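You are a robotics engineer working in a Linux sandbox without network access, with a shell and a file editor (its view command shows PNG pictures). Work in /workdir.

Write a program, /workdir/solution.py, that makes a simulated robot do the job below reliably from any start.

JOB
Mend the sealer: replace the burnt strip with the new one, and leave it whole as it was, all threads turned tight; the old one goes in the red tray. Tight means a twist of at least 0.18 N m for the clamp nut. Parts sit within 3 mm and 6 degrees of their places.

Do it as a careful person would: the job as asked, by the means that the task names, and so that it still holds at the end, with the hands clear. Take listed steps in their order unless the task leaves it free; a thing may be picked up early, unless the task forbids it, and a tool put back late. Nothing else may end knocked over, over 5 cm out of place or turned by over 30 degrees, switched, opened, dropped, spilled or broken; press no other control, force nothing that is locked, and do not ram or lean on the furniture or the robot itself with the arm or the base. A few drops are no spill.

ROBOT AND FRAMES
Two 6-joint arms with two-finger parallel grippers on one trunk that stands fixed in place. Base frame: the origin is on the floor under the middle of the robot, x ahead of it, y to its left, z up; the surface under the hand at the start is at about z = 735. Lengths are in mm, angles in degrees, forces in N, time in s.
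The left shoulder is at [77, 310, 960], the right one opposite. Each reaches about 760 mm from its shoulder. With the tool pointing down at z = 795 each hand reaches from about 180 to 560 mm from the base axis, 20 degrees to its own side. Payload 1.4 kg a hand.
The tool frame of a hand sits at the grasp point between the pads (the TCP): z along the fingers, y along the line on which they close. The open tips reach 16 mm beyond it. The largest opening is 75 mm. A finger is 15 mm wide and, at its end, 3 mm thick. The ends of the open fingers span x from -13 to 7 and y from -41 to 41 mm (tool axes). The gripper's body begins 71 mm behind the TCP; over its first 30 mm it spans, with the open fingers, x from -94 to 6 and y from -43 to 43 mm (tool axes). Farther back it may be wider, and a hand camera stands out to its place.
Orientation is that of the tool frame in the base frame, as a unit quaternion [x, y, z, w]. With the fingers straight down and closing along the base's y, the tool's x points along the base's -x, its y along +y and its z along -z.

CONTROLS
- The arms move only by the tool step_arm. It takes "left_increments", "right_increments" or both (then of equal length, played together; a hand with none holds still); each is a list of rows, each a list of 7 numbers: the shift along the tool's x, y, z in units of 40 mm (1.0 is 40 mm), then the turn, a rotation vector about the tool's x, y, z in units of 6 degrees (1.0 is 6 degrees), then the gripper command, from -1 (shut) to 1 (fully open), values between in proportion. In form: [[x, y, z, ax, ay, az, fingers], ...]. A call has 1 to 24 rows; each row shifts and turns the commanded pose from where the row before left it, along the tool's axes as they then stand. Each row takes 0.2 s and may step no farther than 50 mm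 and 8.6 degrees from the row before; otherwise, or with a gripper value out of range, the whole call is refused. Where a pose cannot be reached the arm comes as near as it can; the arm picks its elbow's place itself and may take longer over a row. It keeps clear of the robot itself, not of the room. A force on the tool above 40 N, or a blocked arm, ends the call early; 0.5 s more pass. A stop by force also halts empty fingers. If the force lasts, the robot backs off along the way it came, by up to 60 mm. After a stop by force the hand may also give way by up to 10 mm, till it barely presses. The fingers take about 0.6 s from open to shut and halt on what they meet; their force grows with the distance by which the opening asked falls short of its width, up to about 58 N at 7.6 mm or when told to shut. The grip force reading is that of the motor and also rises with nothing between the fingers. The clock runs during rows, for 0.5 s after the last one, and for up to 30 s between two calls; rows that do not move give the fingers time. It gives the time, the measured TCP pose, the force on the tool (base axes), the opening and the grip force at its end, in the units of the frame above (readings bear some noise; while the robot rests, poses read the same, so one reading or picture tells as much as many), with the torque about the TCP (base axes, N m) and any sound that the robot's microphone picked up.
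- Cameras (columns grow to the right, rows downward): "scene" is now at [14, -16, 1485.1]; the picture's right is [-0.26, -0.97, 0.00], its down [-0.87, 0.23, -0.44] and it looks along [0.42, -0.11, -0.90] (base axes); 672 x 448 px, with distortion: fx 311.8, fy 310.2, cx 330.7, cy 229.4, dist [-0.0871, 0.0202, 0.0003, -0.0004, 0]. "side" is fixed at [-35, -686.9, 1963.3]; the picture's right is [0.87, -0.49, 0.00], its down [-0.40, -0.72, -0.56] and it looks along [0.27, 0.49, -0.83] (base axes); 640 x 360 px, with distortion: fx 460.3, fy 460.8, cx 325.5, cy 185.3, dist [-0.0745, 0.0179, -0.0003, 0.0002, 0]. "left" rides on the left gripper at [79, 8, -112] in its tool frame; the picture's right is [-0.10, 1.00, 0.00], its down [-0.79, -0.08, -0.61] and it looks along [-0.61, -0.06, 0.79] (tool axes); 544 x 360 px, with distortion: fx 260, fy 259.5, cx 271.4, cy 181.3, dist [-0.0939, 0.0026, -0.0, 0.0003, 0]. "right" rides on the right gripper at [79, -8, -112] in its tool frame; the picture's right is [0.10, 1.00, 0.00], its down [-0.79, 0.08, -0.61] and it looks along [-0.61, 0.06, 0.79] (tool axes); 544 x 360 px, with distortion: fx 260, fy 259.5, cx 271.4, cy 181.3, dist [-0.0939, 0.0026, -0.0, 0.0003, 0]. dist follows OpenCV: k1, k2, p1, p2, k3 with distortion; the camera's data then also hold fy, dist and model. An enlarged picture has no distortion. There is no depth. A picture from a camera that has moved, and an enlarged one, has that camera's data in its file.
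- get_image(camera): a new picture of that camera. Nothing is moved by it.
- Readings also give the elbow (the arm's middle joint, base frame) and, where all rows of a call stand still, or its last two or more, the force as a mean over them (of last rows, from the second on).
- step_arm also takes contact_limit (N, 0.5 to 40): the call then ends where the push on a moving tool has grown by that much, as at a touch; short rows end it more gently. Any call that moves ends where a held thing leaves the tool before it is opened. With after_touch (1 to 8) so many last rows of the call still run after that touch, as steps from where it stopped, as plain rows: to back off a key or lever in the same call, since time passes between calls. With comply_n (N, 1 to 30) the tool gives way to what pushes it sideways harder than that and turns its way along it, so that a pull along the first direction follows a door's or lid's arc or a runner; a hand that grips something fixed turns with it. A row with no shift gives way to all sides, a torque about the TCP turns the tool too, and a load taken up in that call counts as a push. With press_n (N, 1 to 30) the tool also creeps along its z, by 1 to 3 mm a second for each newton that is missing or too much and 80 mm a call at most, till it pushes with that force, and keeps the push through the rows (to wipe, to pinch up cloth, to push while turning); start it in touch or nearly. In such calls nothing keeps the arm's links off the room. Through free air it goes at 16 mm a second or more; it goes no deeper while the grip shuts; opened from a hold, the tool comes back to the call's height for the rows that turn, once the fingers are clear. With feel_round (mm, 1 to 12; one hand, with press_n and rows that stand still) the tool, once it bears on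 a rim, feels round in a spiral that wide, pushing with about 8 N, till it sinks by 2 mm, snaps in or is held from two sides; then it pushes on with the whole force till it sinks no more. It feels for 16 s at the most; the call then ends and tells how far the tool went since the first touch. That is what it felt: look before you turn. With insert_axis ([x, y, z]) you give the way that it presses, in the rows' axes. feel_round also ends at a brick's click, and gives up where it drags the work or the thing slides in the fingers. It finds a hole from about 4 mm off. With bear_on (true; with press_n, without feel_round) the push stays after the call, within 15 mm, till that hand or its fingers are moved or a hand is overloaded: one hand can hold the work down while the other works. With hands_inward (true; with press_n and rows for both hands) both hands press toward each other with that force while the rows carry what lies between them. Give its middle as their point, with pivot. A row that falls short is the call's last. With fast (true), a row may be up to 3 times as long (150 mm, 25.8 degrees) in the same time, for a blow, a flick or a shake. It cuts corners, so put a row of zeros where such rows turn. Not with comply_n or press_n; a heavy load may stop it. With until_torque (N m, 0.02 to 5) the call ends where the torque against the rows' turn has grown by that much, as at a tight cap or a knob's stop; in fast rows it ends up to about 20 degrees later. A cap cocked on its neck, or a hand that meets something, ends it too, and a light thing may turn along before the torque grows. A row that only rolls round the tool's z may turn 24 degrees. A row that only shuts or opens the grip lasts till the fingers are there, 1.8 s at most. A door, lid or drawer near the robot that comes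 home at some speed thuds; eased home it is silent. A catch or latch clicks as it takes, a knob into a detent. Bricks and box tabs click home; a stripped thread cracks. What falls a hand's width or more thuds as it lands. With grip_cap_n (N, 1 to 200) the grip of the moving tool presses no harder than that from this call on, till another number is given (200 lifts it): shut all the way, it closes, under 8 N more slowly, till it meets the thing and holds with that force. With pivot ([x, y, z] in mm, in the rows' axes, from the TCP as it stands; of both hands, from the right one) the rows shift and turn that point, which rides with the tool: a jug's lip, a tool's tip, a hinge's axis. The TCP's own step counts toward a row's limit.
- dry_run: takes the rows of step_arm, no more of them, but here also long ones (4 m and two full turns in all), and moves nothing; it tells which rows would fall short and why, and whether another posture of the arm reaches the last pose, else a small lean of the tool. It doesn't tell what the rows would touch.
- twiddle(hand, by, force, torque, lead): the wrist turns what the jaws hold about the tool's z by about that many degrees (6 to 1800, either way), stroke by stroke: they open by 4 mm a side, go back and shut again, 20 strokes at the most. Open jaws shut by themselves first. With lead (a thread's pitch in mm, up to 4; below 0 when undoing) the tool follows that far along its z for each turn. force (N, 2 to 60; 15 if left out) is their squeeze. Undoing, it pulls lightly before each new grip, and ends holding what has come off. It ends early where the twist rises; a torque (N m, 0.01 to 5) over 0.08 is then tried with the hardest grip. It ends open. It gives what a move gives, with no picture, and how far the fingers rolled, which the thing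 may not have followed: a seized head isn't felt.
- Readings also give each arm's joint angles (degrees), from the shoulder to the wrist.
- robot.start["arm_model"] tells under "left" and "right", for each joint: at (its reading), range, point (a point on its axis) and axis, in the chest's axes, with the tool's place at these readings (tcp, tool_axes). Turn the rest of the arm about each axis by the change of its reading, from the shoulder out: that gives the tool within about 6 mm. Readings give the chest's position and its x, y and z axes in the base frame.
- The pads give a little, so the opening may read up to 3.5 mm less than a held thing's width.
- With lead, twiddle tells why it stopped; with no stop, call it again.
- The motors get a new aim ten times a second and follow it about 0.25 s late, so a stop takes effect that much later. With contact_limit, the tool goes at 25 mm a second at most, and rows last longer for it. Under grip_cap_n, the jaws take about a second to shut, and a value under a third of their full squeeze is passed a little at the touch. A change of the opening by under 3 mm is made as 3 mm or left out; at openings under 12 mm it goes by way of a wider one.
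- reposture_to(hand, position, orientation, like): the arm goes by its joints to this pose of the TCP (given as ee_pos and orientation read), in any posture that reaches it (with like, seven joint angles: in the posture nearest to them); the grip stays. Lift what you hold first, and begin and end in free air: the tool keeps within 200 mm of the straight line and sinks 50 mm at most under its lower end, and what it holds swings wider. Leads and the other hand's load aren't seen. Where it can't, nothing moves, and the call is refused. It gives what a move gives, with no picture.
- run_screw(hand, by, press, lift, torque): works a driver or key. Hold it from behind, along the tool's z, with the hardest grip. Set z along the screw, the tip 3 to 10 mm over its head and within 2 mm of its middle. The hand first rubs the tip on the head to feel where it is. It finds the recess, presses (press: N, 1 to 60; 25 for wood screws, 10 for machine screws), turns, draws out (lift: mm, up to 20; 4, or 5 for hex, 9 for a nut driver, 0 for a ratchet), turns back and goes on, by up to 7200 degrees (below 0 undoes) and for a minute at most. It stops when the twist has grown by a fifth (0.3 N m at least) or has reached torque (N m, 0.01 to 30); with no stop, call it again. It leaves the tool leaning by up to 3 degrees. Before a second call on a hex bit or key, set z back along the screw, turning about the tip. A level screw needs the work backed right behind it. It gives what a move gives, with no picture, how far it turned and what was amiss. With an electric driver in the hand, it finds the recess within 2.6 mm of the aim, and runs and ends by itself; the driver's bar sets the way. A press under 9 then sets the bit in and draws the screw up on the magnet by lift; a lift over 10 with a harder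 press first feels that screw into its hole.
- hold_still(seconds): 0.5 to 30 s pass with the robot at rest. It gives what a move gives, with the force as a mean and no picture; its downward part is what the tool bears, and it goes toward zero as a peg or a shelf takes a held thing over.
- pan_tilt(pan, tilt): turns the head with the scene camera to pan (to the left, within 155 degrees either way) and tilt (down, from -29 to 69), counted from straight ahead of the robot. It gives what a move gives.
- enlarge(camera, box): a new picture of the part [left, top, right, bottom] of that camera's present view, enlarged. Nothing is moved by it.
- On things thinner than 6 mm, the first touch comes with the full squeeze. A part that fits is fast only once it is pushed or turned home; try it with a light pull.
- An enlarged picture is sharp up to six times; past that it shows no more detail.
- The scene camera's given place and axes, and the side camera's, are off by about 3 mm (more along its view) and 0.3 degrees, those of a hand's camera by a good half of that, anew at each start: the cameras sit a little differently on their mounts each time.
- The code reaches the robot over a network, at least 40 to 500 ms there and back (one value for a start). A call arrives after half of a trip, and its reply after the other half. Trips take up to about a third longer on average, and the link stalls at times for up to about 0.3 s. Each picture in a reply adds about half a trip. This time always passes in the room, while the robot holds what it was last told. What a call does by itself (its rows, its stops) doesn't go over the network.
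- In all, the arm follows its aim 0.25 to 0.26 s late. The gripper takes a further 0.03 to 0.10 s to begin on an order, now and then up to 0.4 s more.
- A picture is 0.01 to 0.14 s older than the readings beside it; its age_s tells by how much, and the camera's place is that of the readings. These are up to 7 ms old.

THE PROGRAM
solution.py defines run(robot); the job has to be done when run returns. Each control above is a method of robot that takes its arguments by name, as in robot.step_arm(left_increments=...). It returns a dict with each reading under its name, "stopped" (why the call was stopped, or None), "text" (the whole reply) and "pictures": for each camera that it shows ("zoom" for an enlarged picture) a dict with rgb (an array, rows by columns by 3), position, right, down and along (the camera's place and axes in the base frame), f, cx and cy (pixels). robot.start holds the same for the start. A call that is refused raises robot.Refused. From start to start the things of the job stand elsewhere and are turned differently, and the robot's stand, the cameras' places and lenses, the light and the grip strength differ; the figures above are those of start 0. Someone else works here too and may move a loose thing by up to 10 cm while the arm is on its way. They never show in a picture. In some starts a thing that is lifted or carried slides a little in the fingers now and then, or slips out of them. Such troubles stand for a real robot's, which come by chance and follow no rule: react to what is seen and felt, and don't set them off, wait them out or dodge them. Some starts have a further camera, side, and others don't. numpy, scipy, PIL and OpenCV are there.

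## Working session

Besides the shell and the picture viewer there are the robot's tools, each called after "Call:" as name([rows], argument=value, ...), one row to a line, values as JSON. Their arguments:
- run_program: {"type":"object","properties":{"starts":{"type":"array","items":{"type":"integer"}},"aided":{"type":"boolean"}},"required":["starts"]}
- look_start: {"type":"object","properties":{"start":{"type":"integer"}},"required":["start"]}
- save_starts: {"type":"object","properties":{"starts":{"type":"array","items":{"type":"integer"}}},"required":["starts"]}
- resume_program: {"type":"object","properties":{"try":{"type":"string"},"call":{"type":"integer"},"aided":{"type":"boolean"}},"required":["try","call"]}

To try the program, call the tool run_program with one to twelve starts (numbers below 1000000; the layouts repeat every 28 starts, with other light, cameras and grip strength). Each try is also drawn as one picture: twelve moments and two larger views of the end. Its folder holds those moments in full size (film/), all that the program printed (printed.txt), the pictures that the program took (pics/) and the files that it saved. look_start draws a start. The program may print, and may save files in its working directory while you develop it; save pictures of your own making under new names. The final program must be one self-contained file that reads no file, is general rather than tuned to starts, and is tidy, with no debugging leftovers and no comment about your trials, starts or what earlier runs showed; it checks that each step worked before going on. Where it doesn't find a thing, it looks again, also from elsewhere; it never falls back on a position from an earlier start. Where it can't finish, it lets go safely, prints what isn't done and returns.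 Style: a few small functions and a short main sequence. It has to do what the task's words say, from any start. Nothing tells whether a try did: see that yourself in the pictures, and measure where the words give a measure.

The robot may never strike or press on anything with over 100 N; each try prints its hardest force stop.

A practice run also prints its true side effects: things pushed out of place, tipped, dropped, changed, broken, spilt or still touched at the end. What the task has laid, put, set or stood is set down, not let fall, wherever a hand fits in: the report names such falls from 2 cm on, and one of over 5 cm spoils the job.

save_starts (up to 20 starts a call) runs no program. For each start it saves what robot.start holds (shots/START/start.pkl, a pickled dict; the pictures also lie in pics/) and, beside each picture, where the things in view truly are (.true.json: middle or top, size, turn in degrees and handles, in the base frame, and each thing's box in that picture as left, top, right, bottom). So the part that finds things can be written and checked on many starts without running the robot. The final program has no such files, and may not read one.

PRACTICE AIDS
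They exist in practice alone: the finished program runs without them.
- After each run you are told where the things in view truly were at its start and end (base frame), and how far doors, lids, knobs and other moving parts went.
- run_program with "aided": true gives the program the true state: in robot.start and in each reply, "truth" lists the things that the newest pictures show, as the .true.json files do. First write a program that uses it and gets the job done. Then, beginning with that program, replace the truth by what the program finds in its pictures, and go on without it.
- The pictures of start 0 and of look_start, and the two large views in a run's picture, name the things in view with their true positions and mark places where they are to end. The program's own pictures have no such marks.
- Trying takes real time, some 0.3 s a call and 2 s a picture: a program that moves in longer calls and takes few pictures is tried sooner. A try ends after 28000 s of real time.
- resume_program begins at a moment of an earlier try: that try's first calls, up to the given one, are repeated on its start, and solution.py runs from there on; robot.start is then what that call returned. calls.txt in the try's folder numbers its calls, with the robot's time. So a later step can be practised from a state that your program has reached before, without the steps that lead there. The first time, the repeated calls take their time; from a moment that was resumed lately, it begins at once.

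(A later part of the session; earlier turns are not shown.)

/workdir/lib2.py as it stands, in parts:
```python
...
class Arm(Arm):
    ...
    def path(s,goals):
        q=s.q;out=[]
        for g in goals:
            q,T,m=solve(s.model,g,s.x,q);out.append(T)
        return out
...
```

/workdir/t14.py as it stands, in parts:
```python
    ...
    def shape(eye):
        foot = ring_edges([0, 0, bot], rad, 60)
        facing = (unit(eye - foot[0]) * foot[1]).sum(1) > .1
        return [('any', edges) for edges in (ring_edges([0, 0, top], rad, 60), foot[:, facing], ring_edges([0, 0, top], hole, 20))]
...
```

View /workdir/tmp/z4303.png

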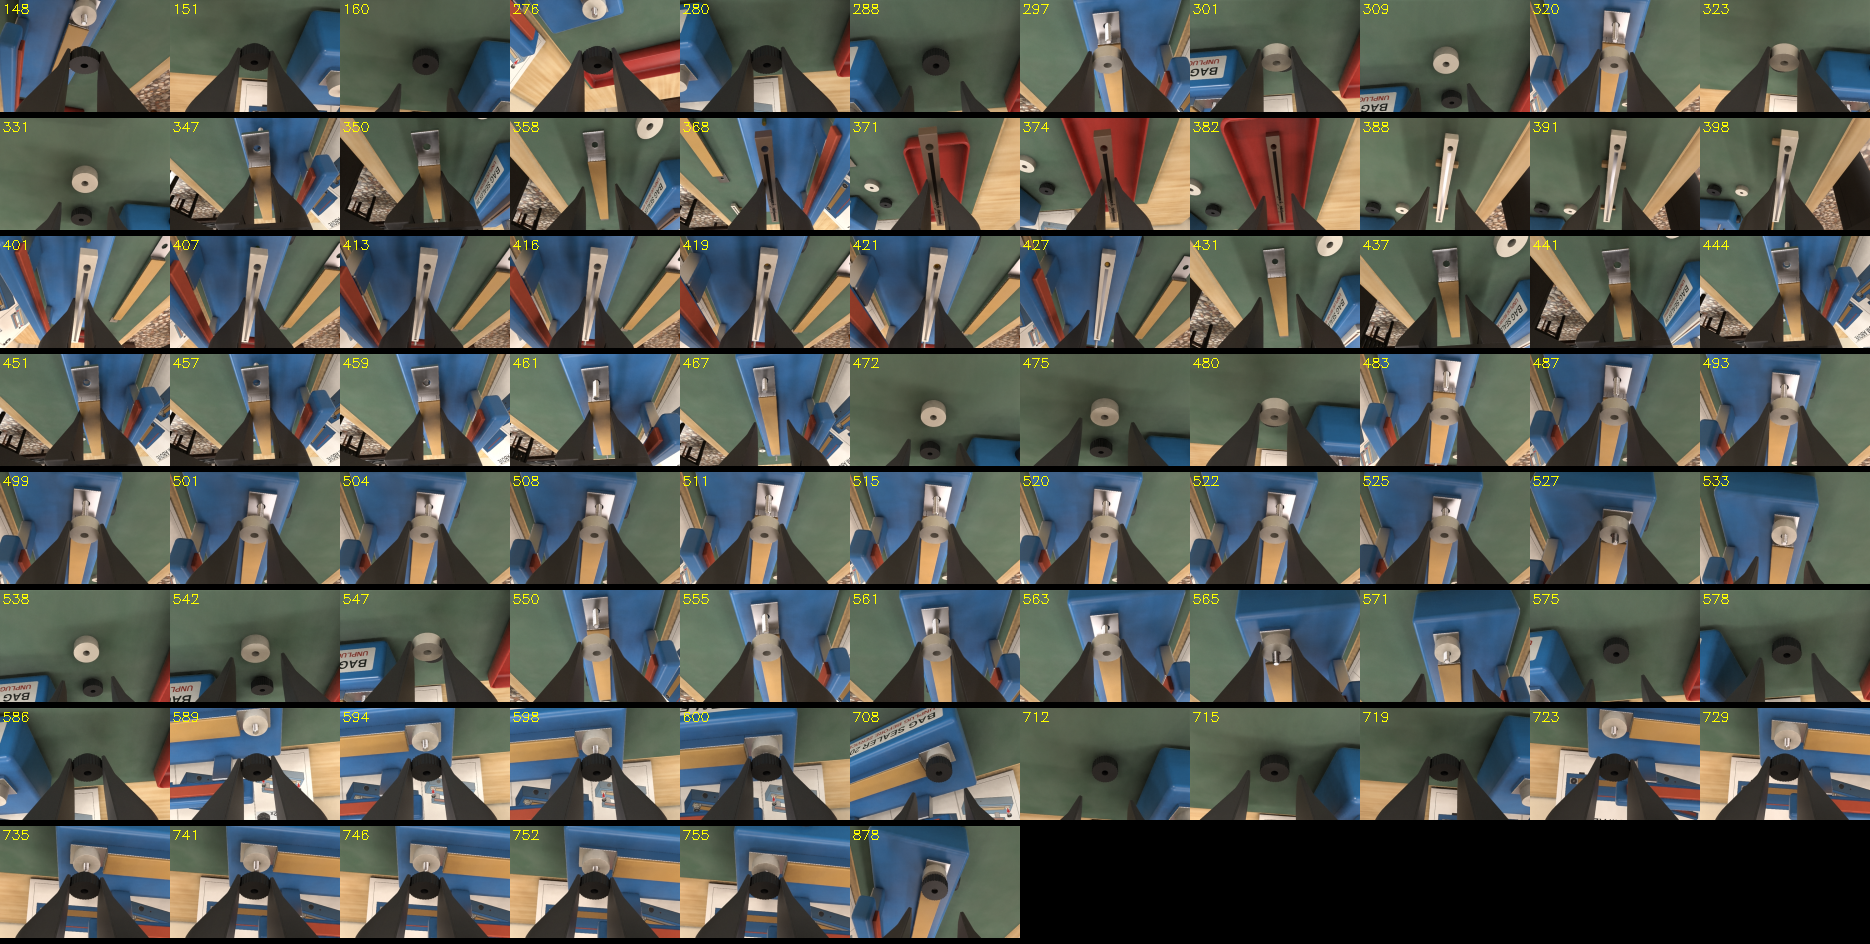

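View /workdir/tmp/z4336.png

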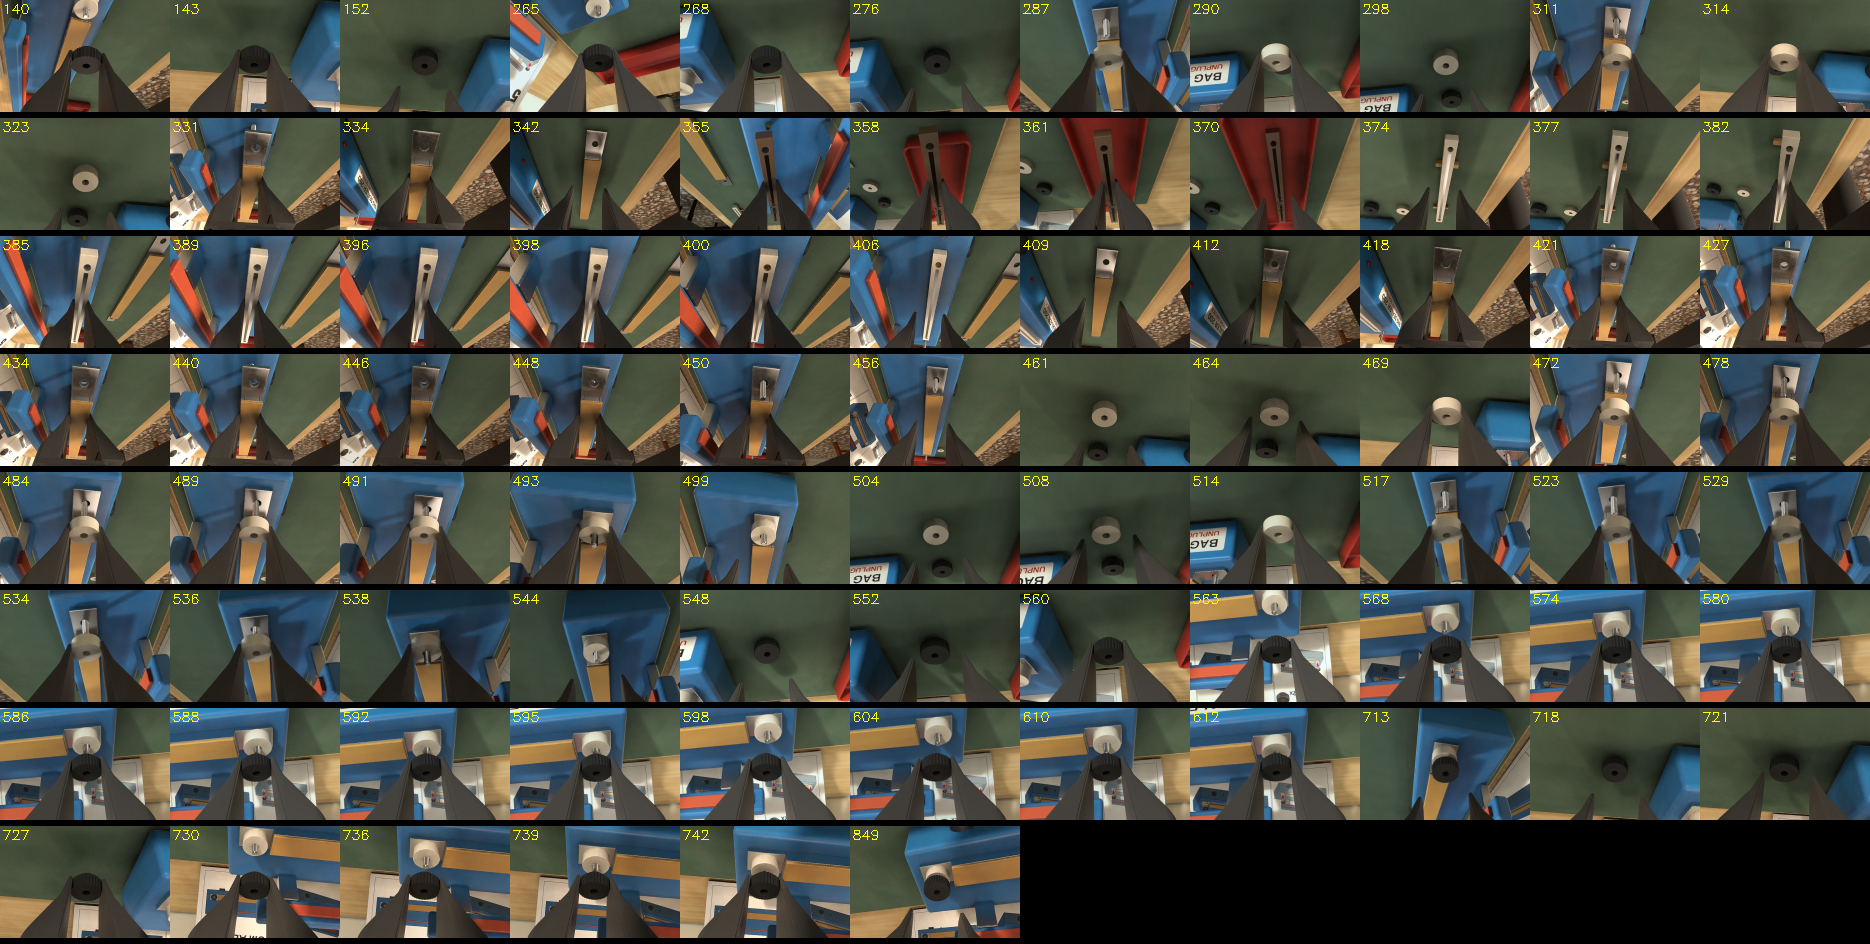

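View /workdir/tmp/z4272.png

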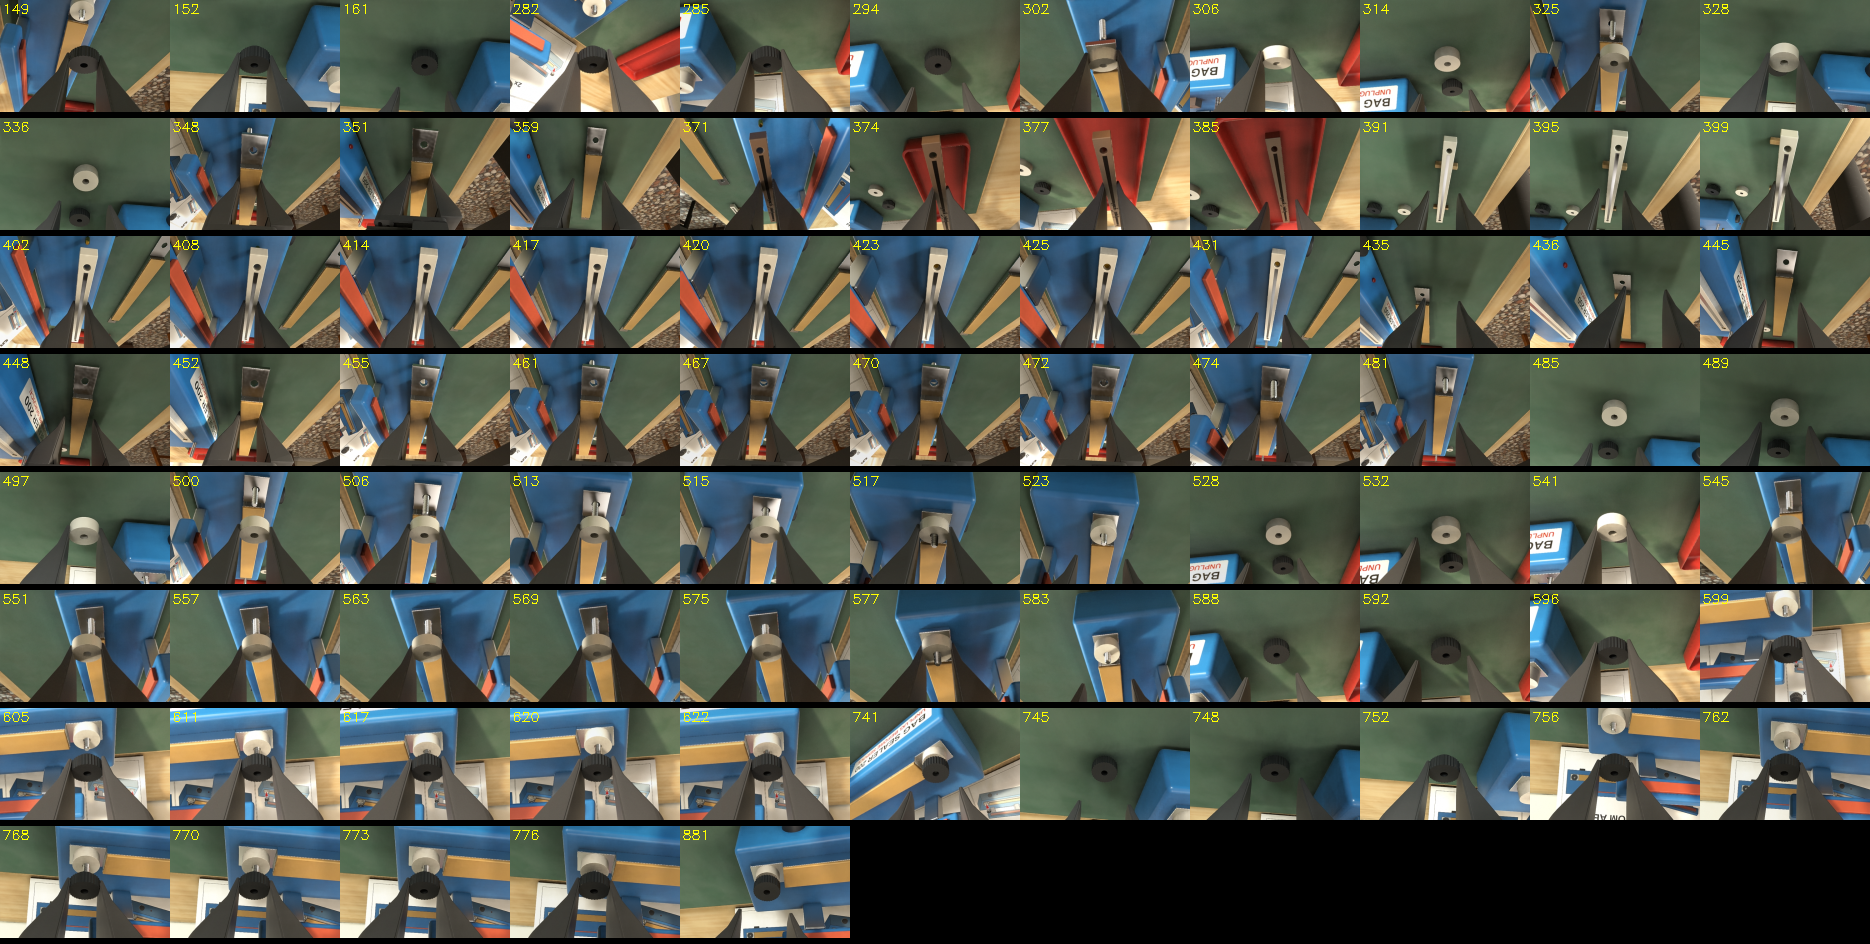

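View /workdir/tmp/z4151.png

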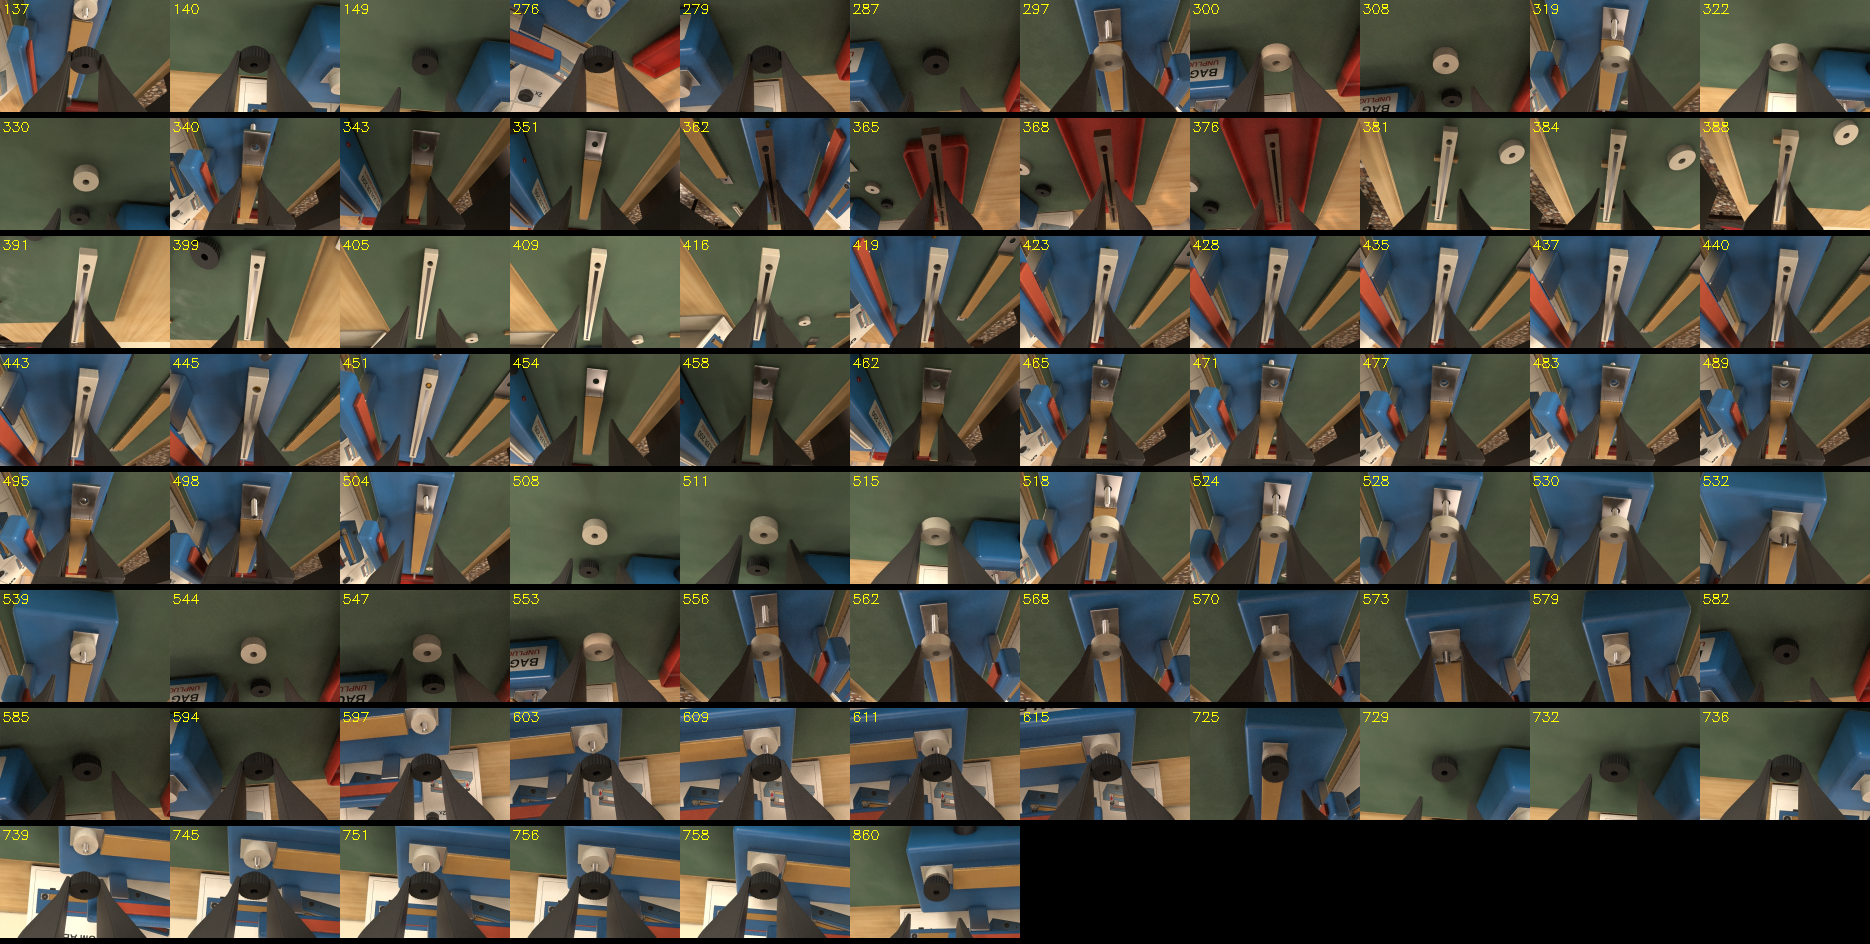

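View /workdir/tmp/z4034.png

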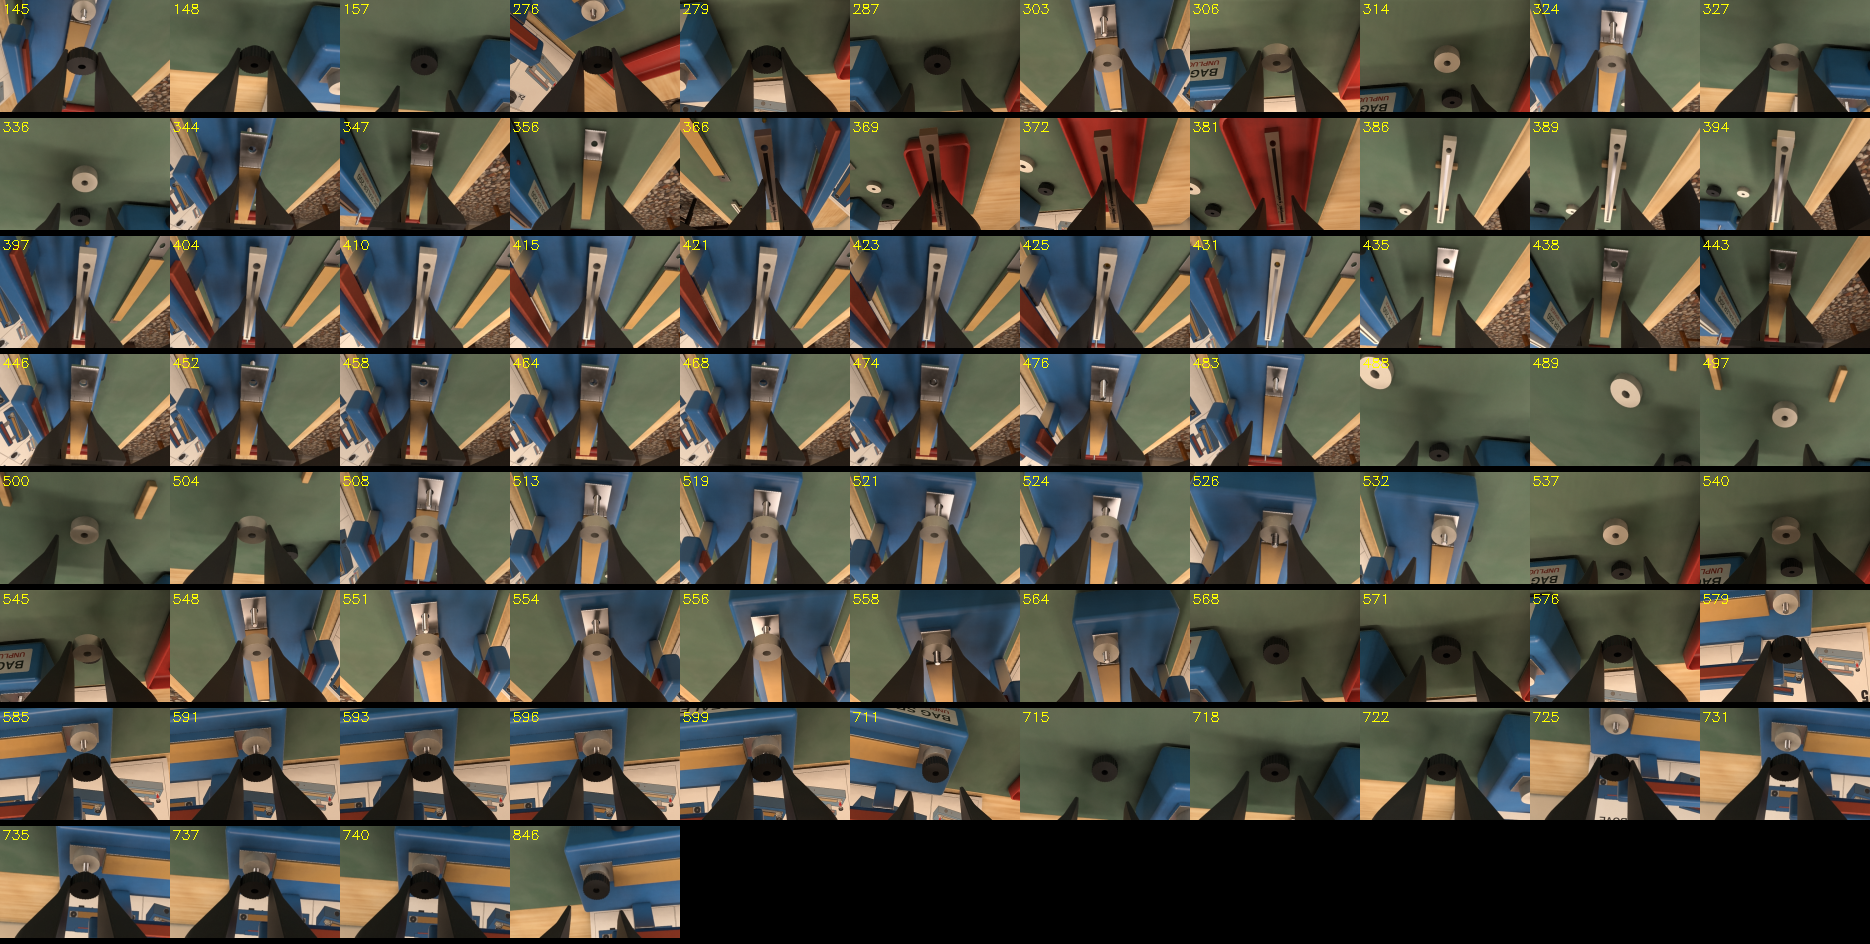

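View /workdir/tmp/z4242.png

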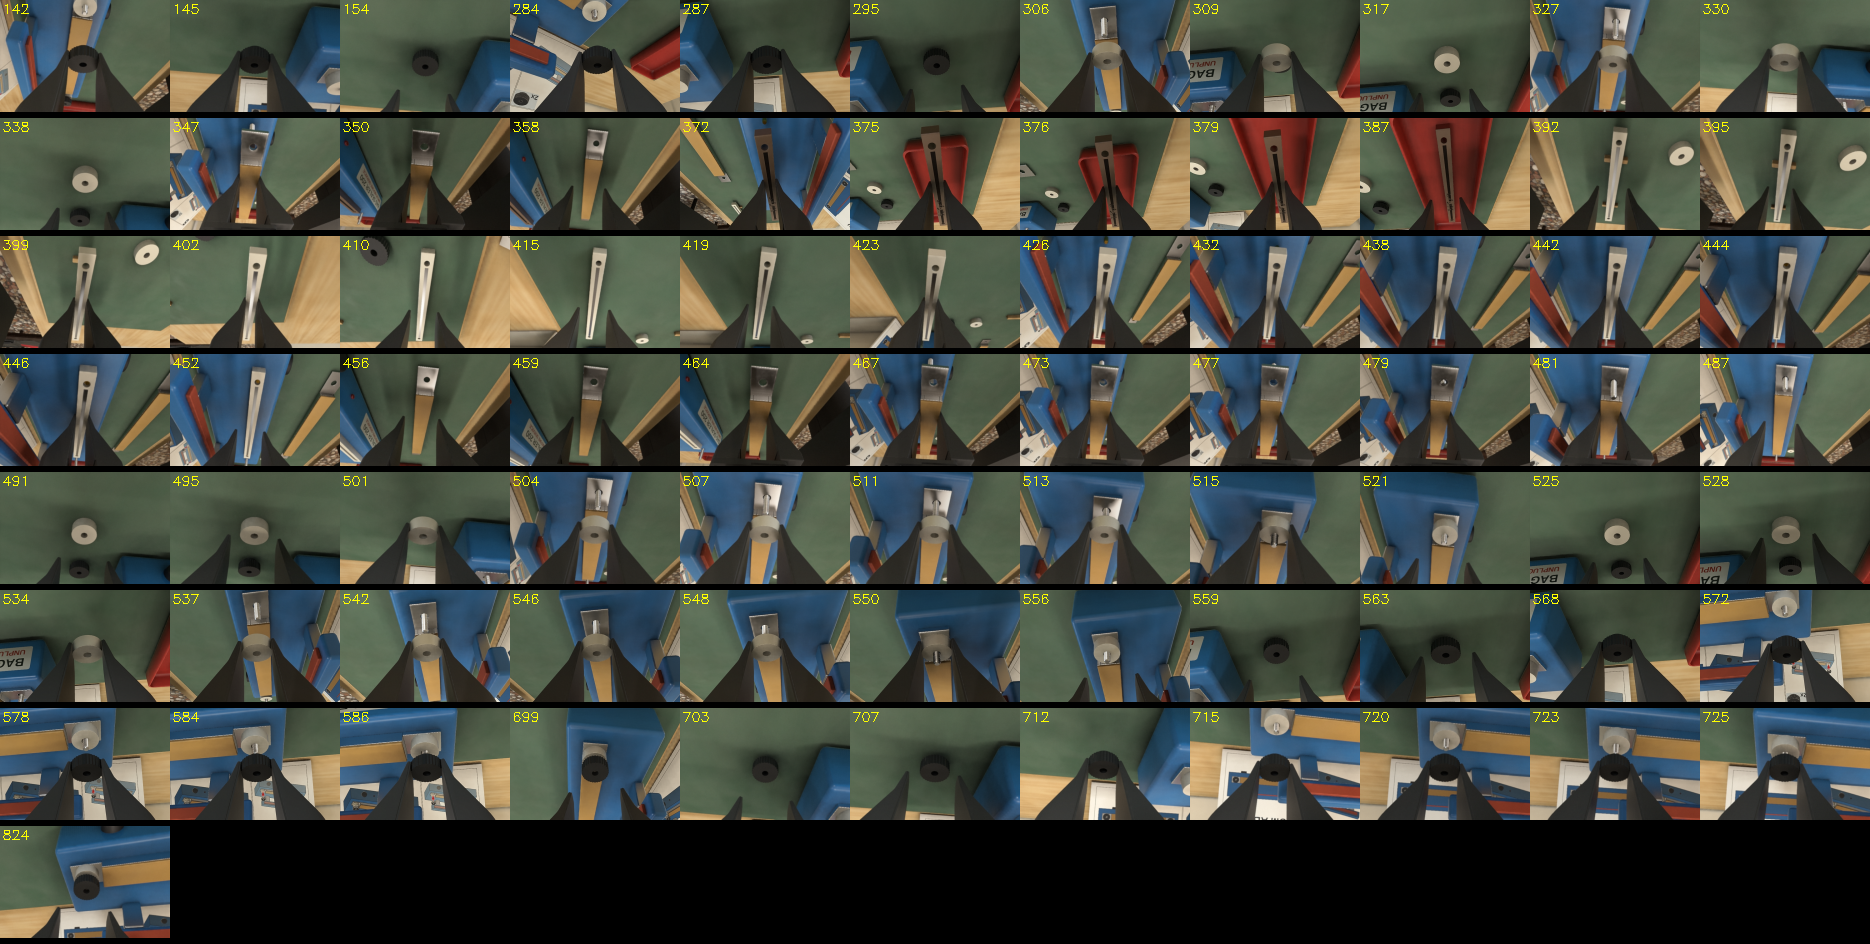

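View /workdir/tmp/z4005.png

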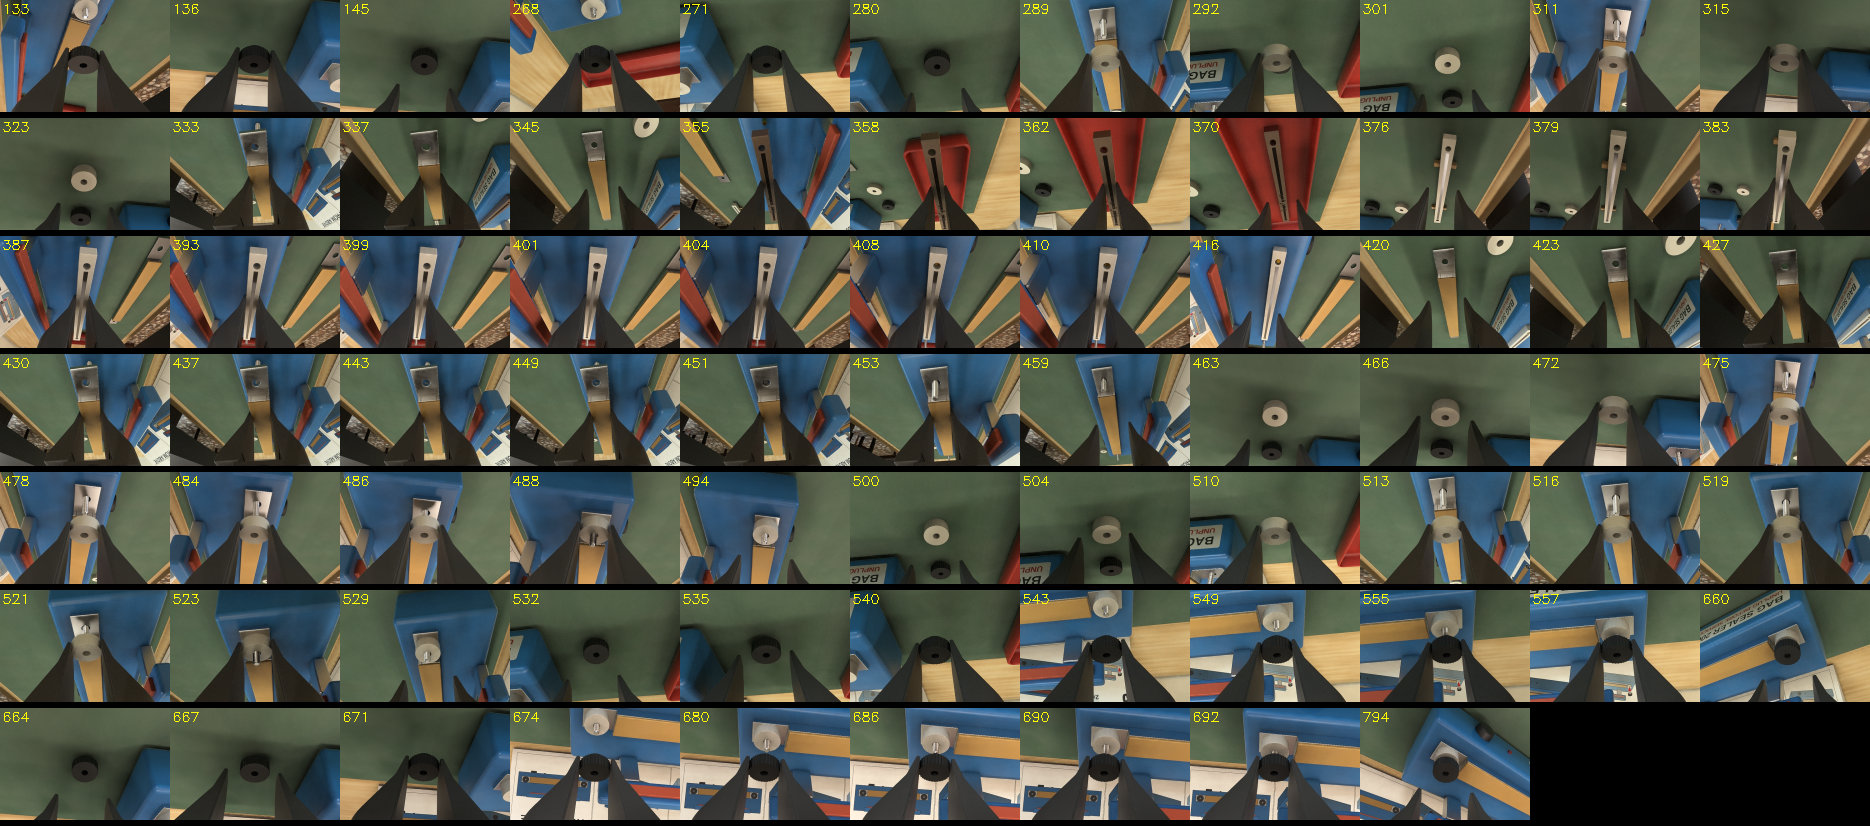

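View /workdir/tmp/z4063.png

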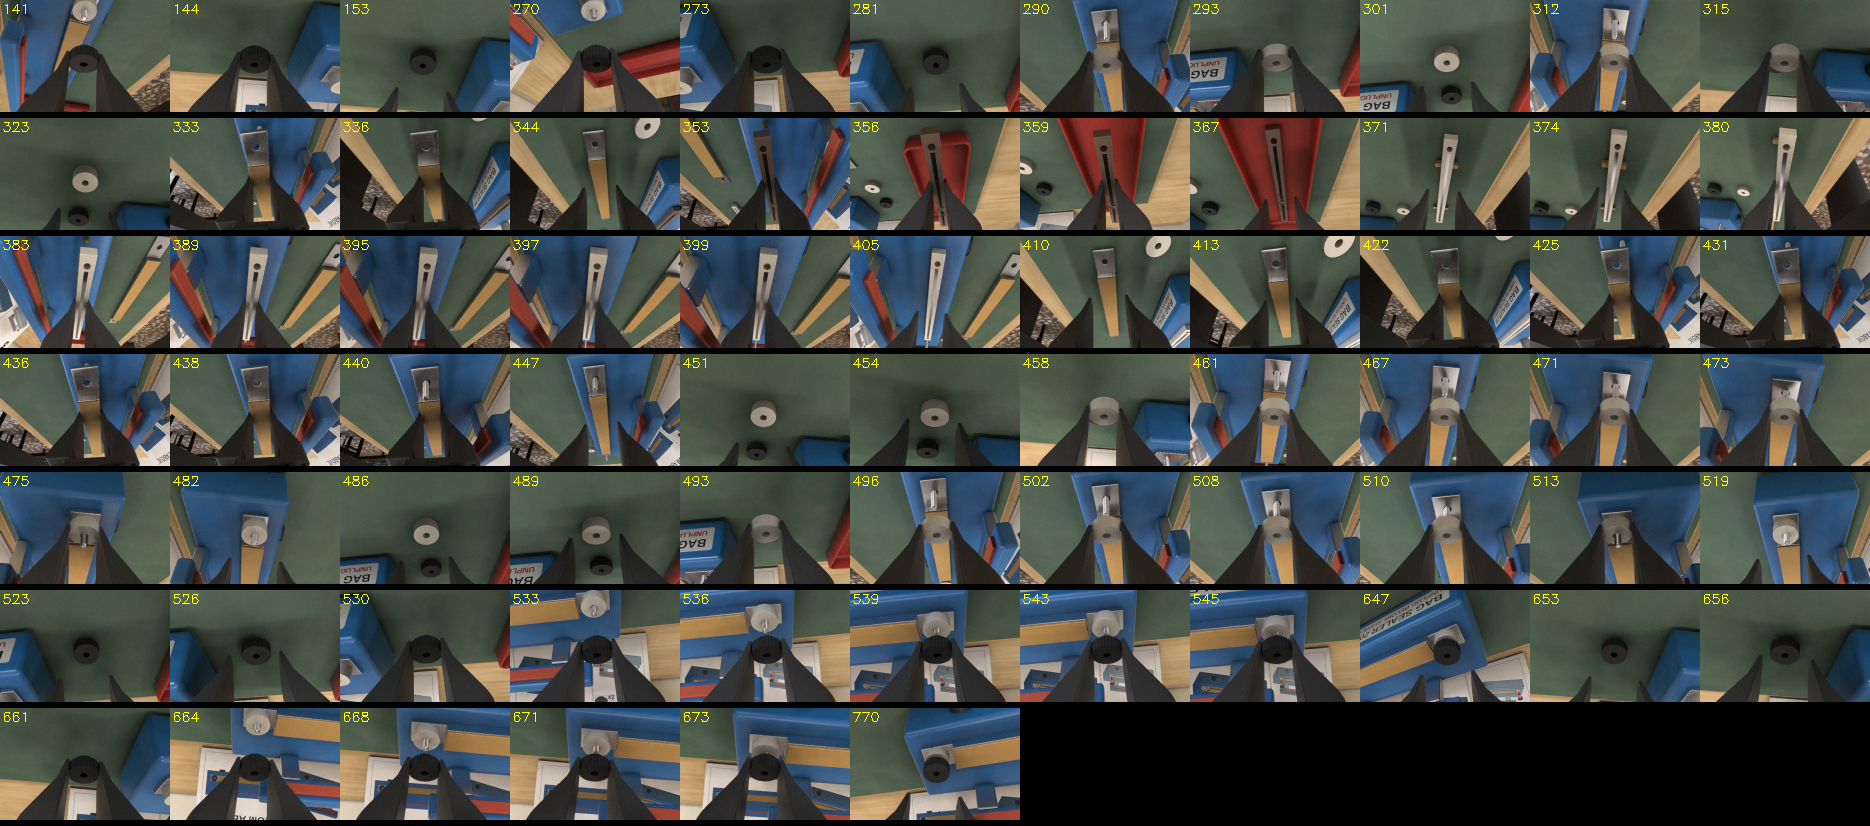

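View /workdir/tmp/z4180.png

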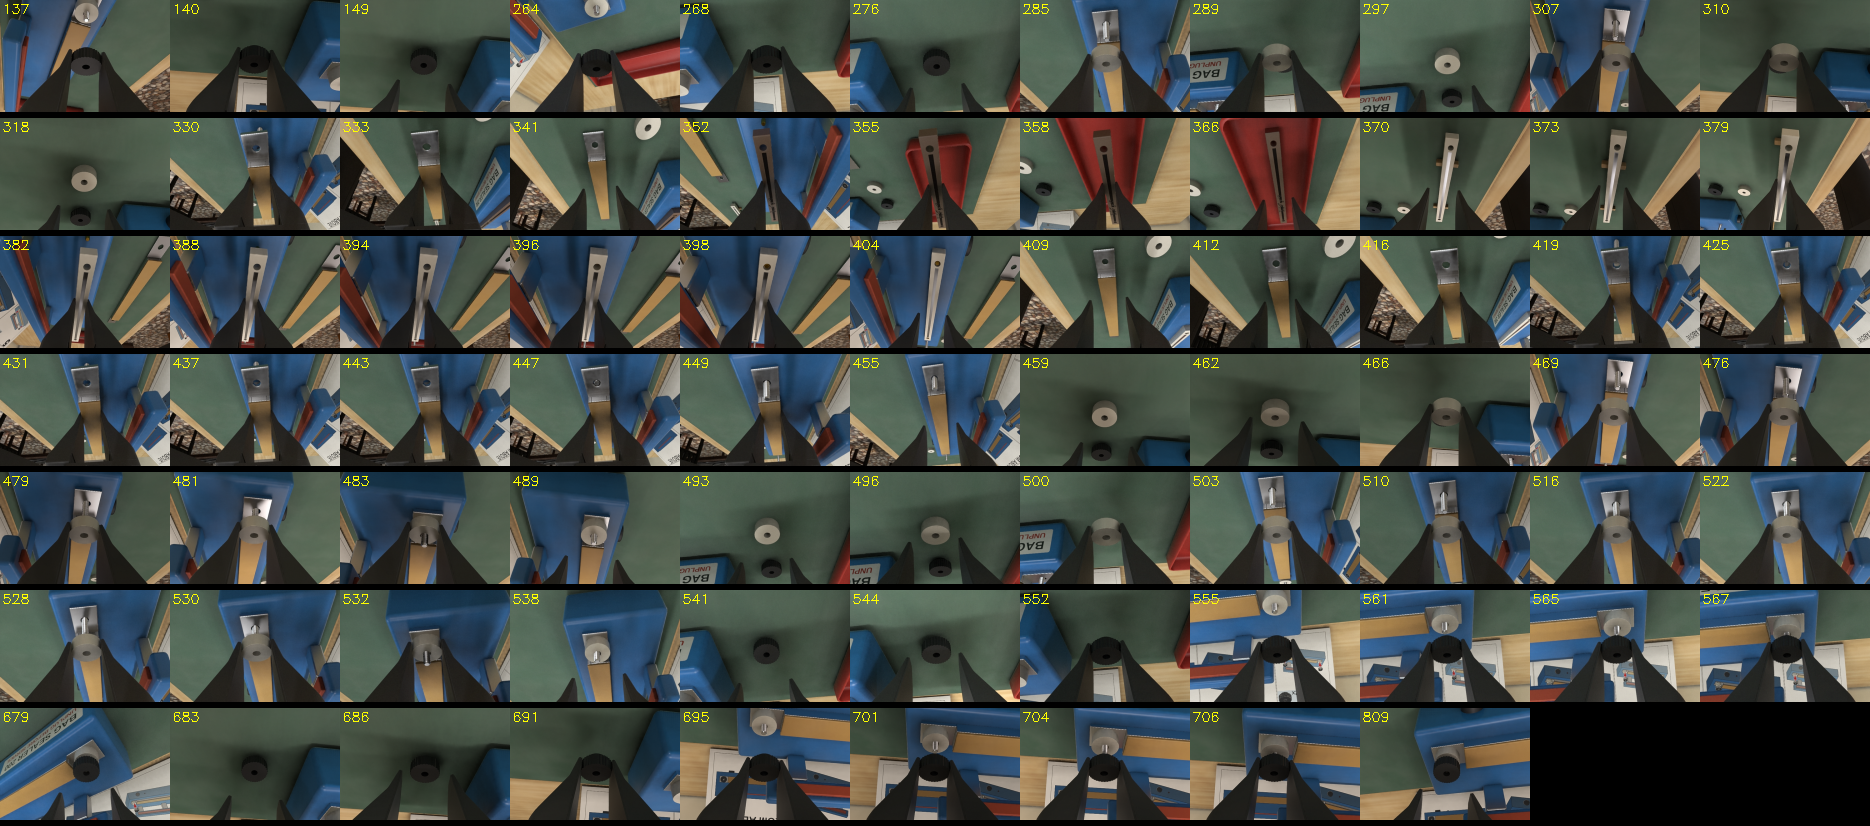

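View /workdir/tmp/z4210.png

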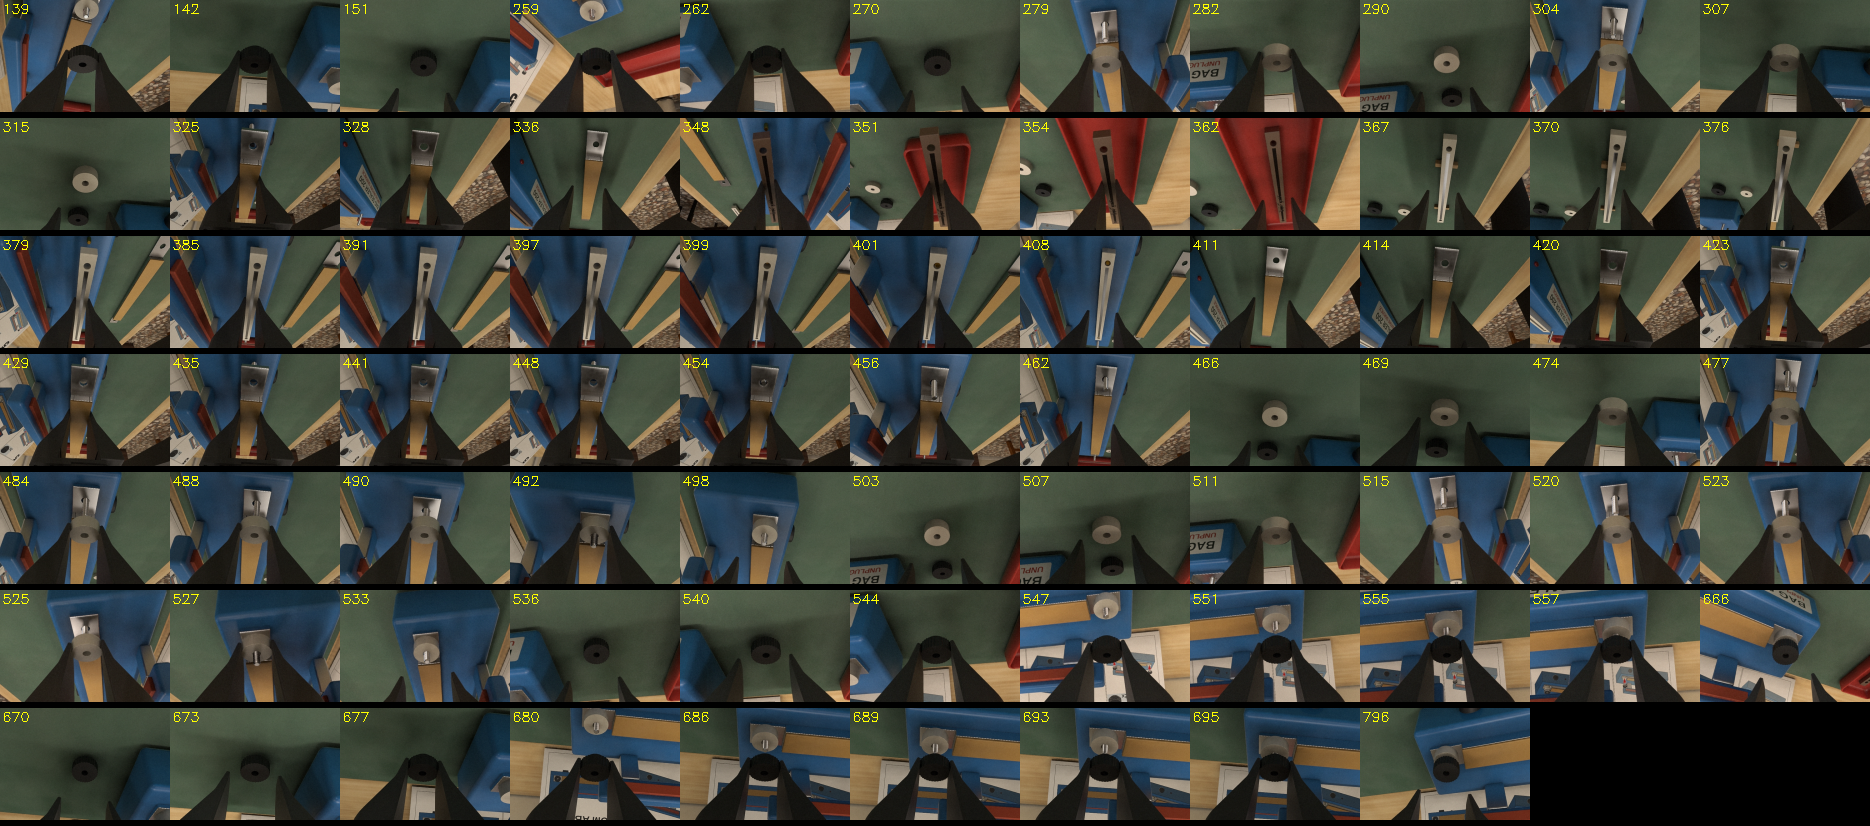

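```bash
cd /workdir && ls runs/058_start4122/pics | grep png | awk -F_ '$1>=313 && $1<=352' | tr '\n' ' '; echo; ls runs/058_start4272/pics | grep png | awk -F_ '$1>=294 && $1<=326' | tr '\n' ' '
python3 - <<'E'
import cv2,numpy as np,glob,os
rows=[]
for s,lo,hi in ((4122,314,331),(4272,295,307)):
    fs=[f for f in sorted(glob.glob(f'runs/058_start{s}/pics/*.png')) if lo<=int(os.path.basename(f)[:3])<=hi][-4:]
    ims=[]
    for f in fs:
        im=cv2.imread(f);k=min(470/im.shape[1],340/im.shape[0]);im=cv2.resize(im,None,fx=k,fy=k)
        c=np.zeros((340,470,3),np.uint8);c[:im.shape[0],:im.shape[1]]=im[:340,:470];cv2.putText(c,f'{s} '+os.path.basename(f),(4,16),0,.55,(0,255,255),1);ims.append(c)
    rows.append(np.hstack(ims))
cv2.imwrite('tmp/a.png',np.vstack(rows))
E
```

```text
313_zoom.png 316_left.png 319_left.png 326_zoom.png 329_left.png 330_zoom.png 337_left.png 338_zoom.png 341_right.png 344_right.png 351_zoom.png 
294_zoom.png 296_left.png 298_left.png 302_zoom.png 305_left.png 306_zoom.png 313_left.png 314_zoom.png 318_right.png 320_right.png 325_zoom.png 
```

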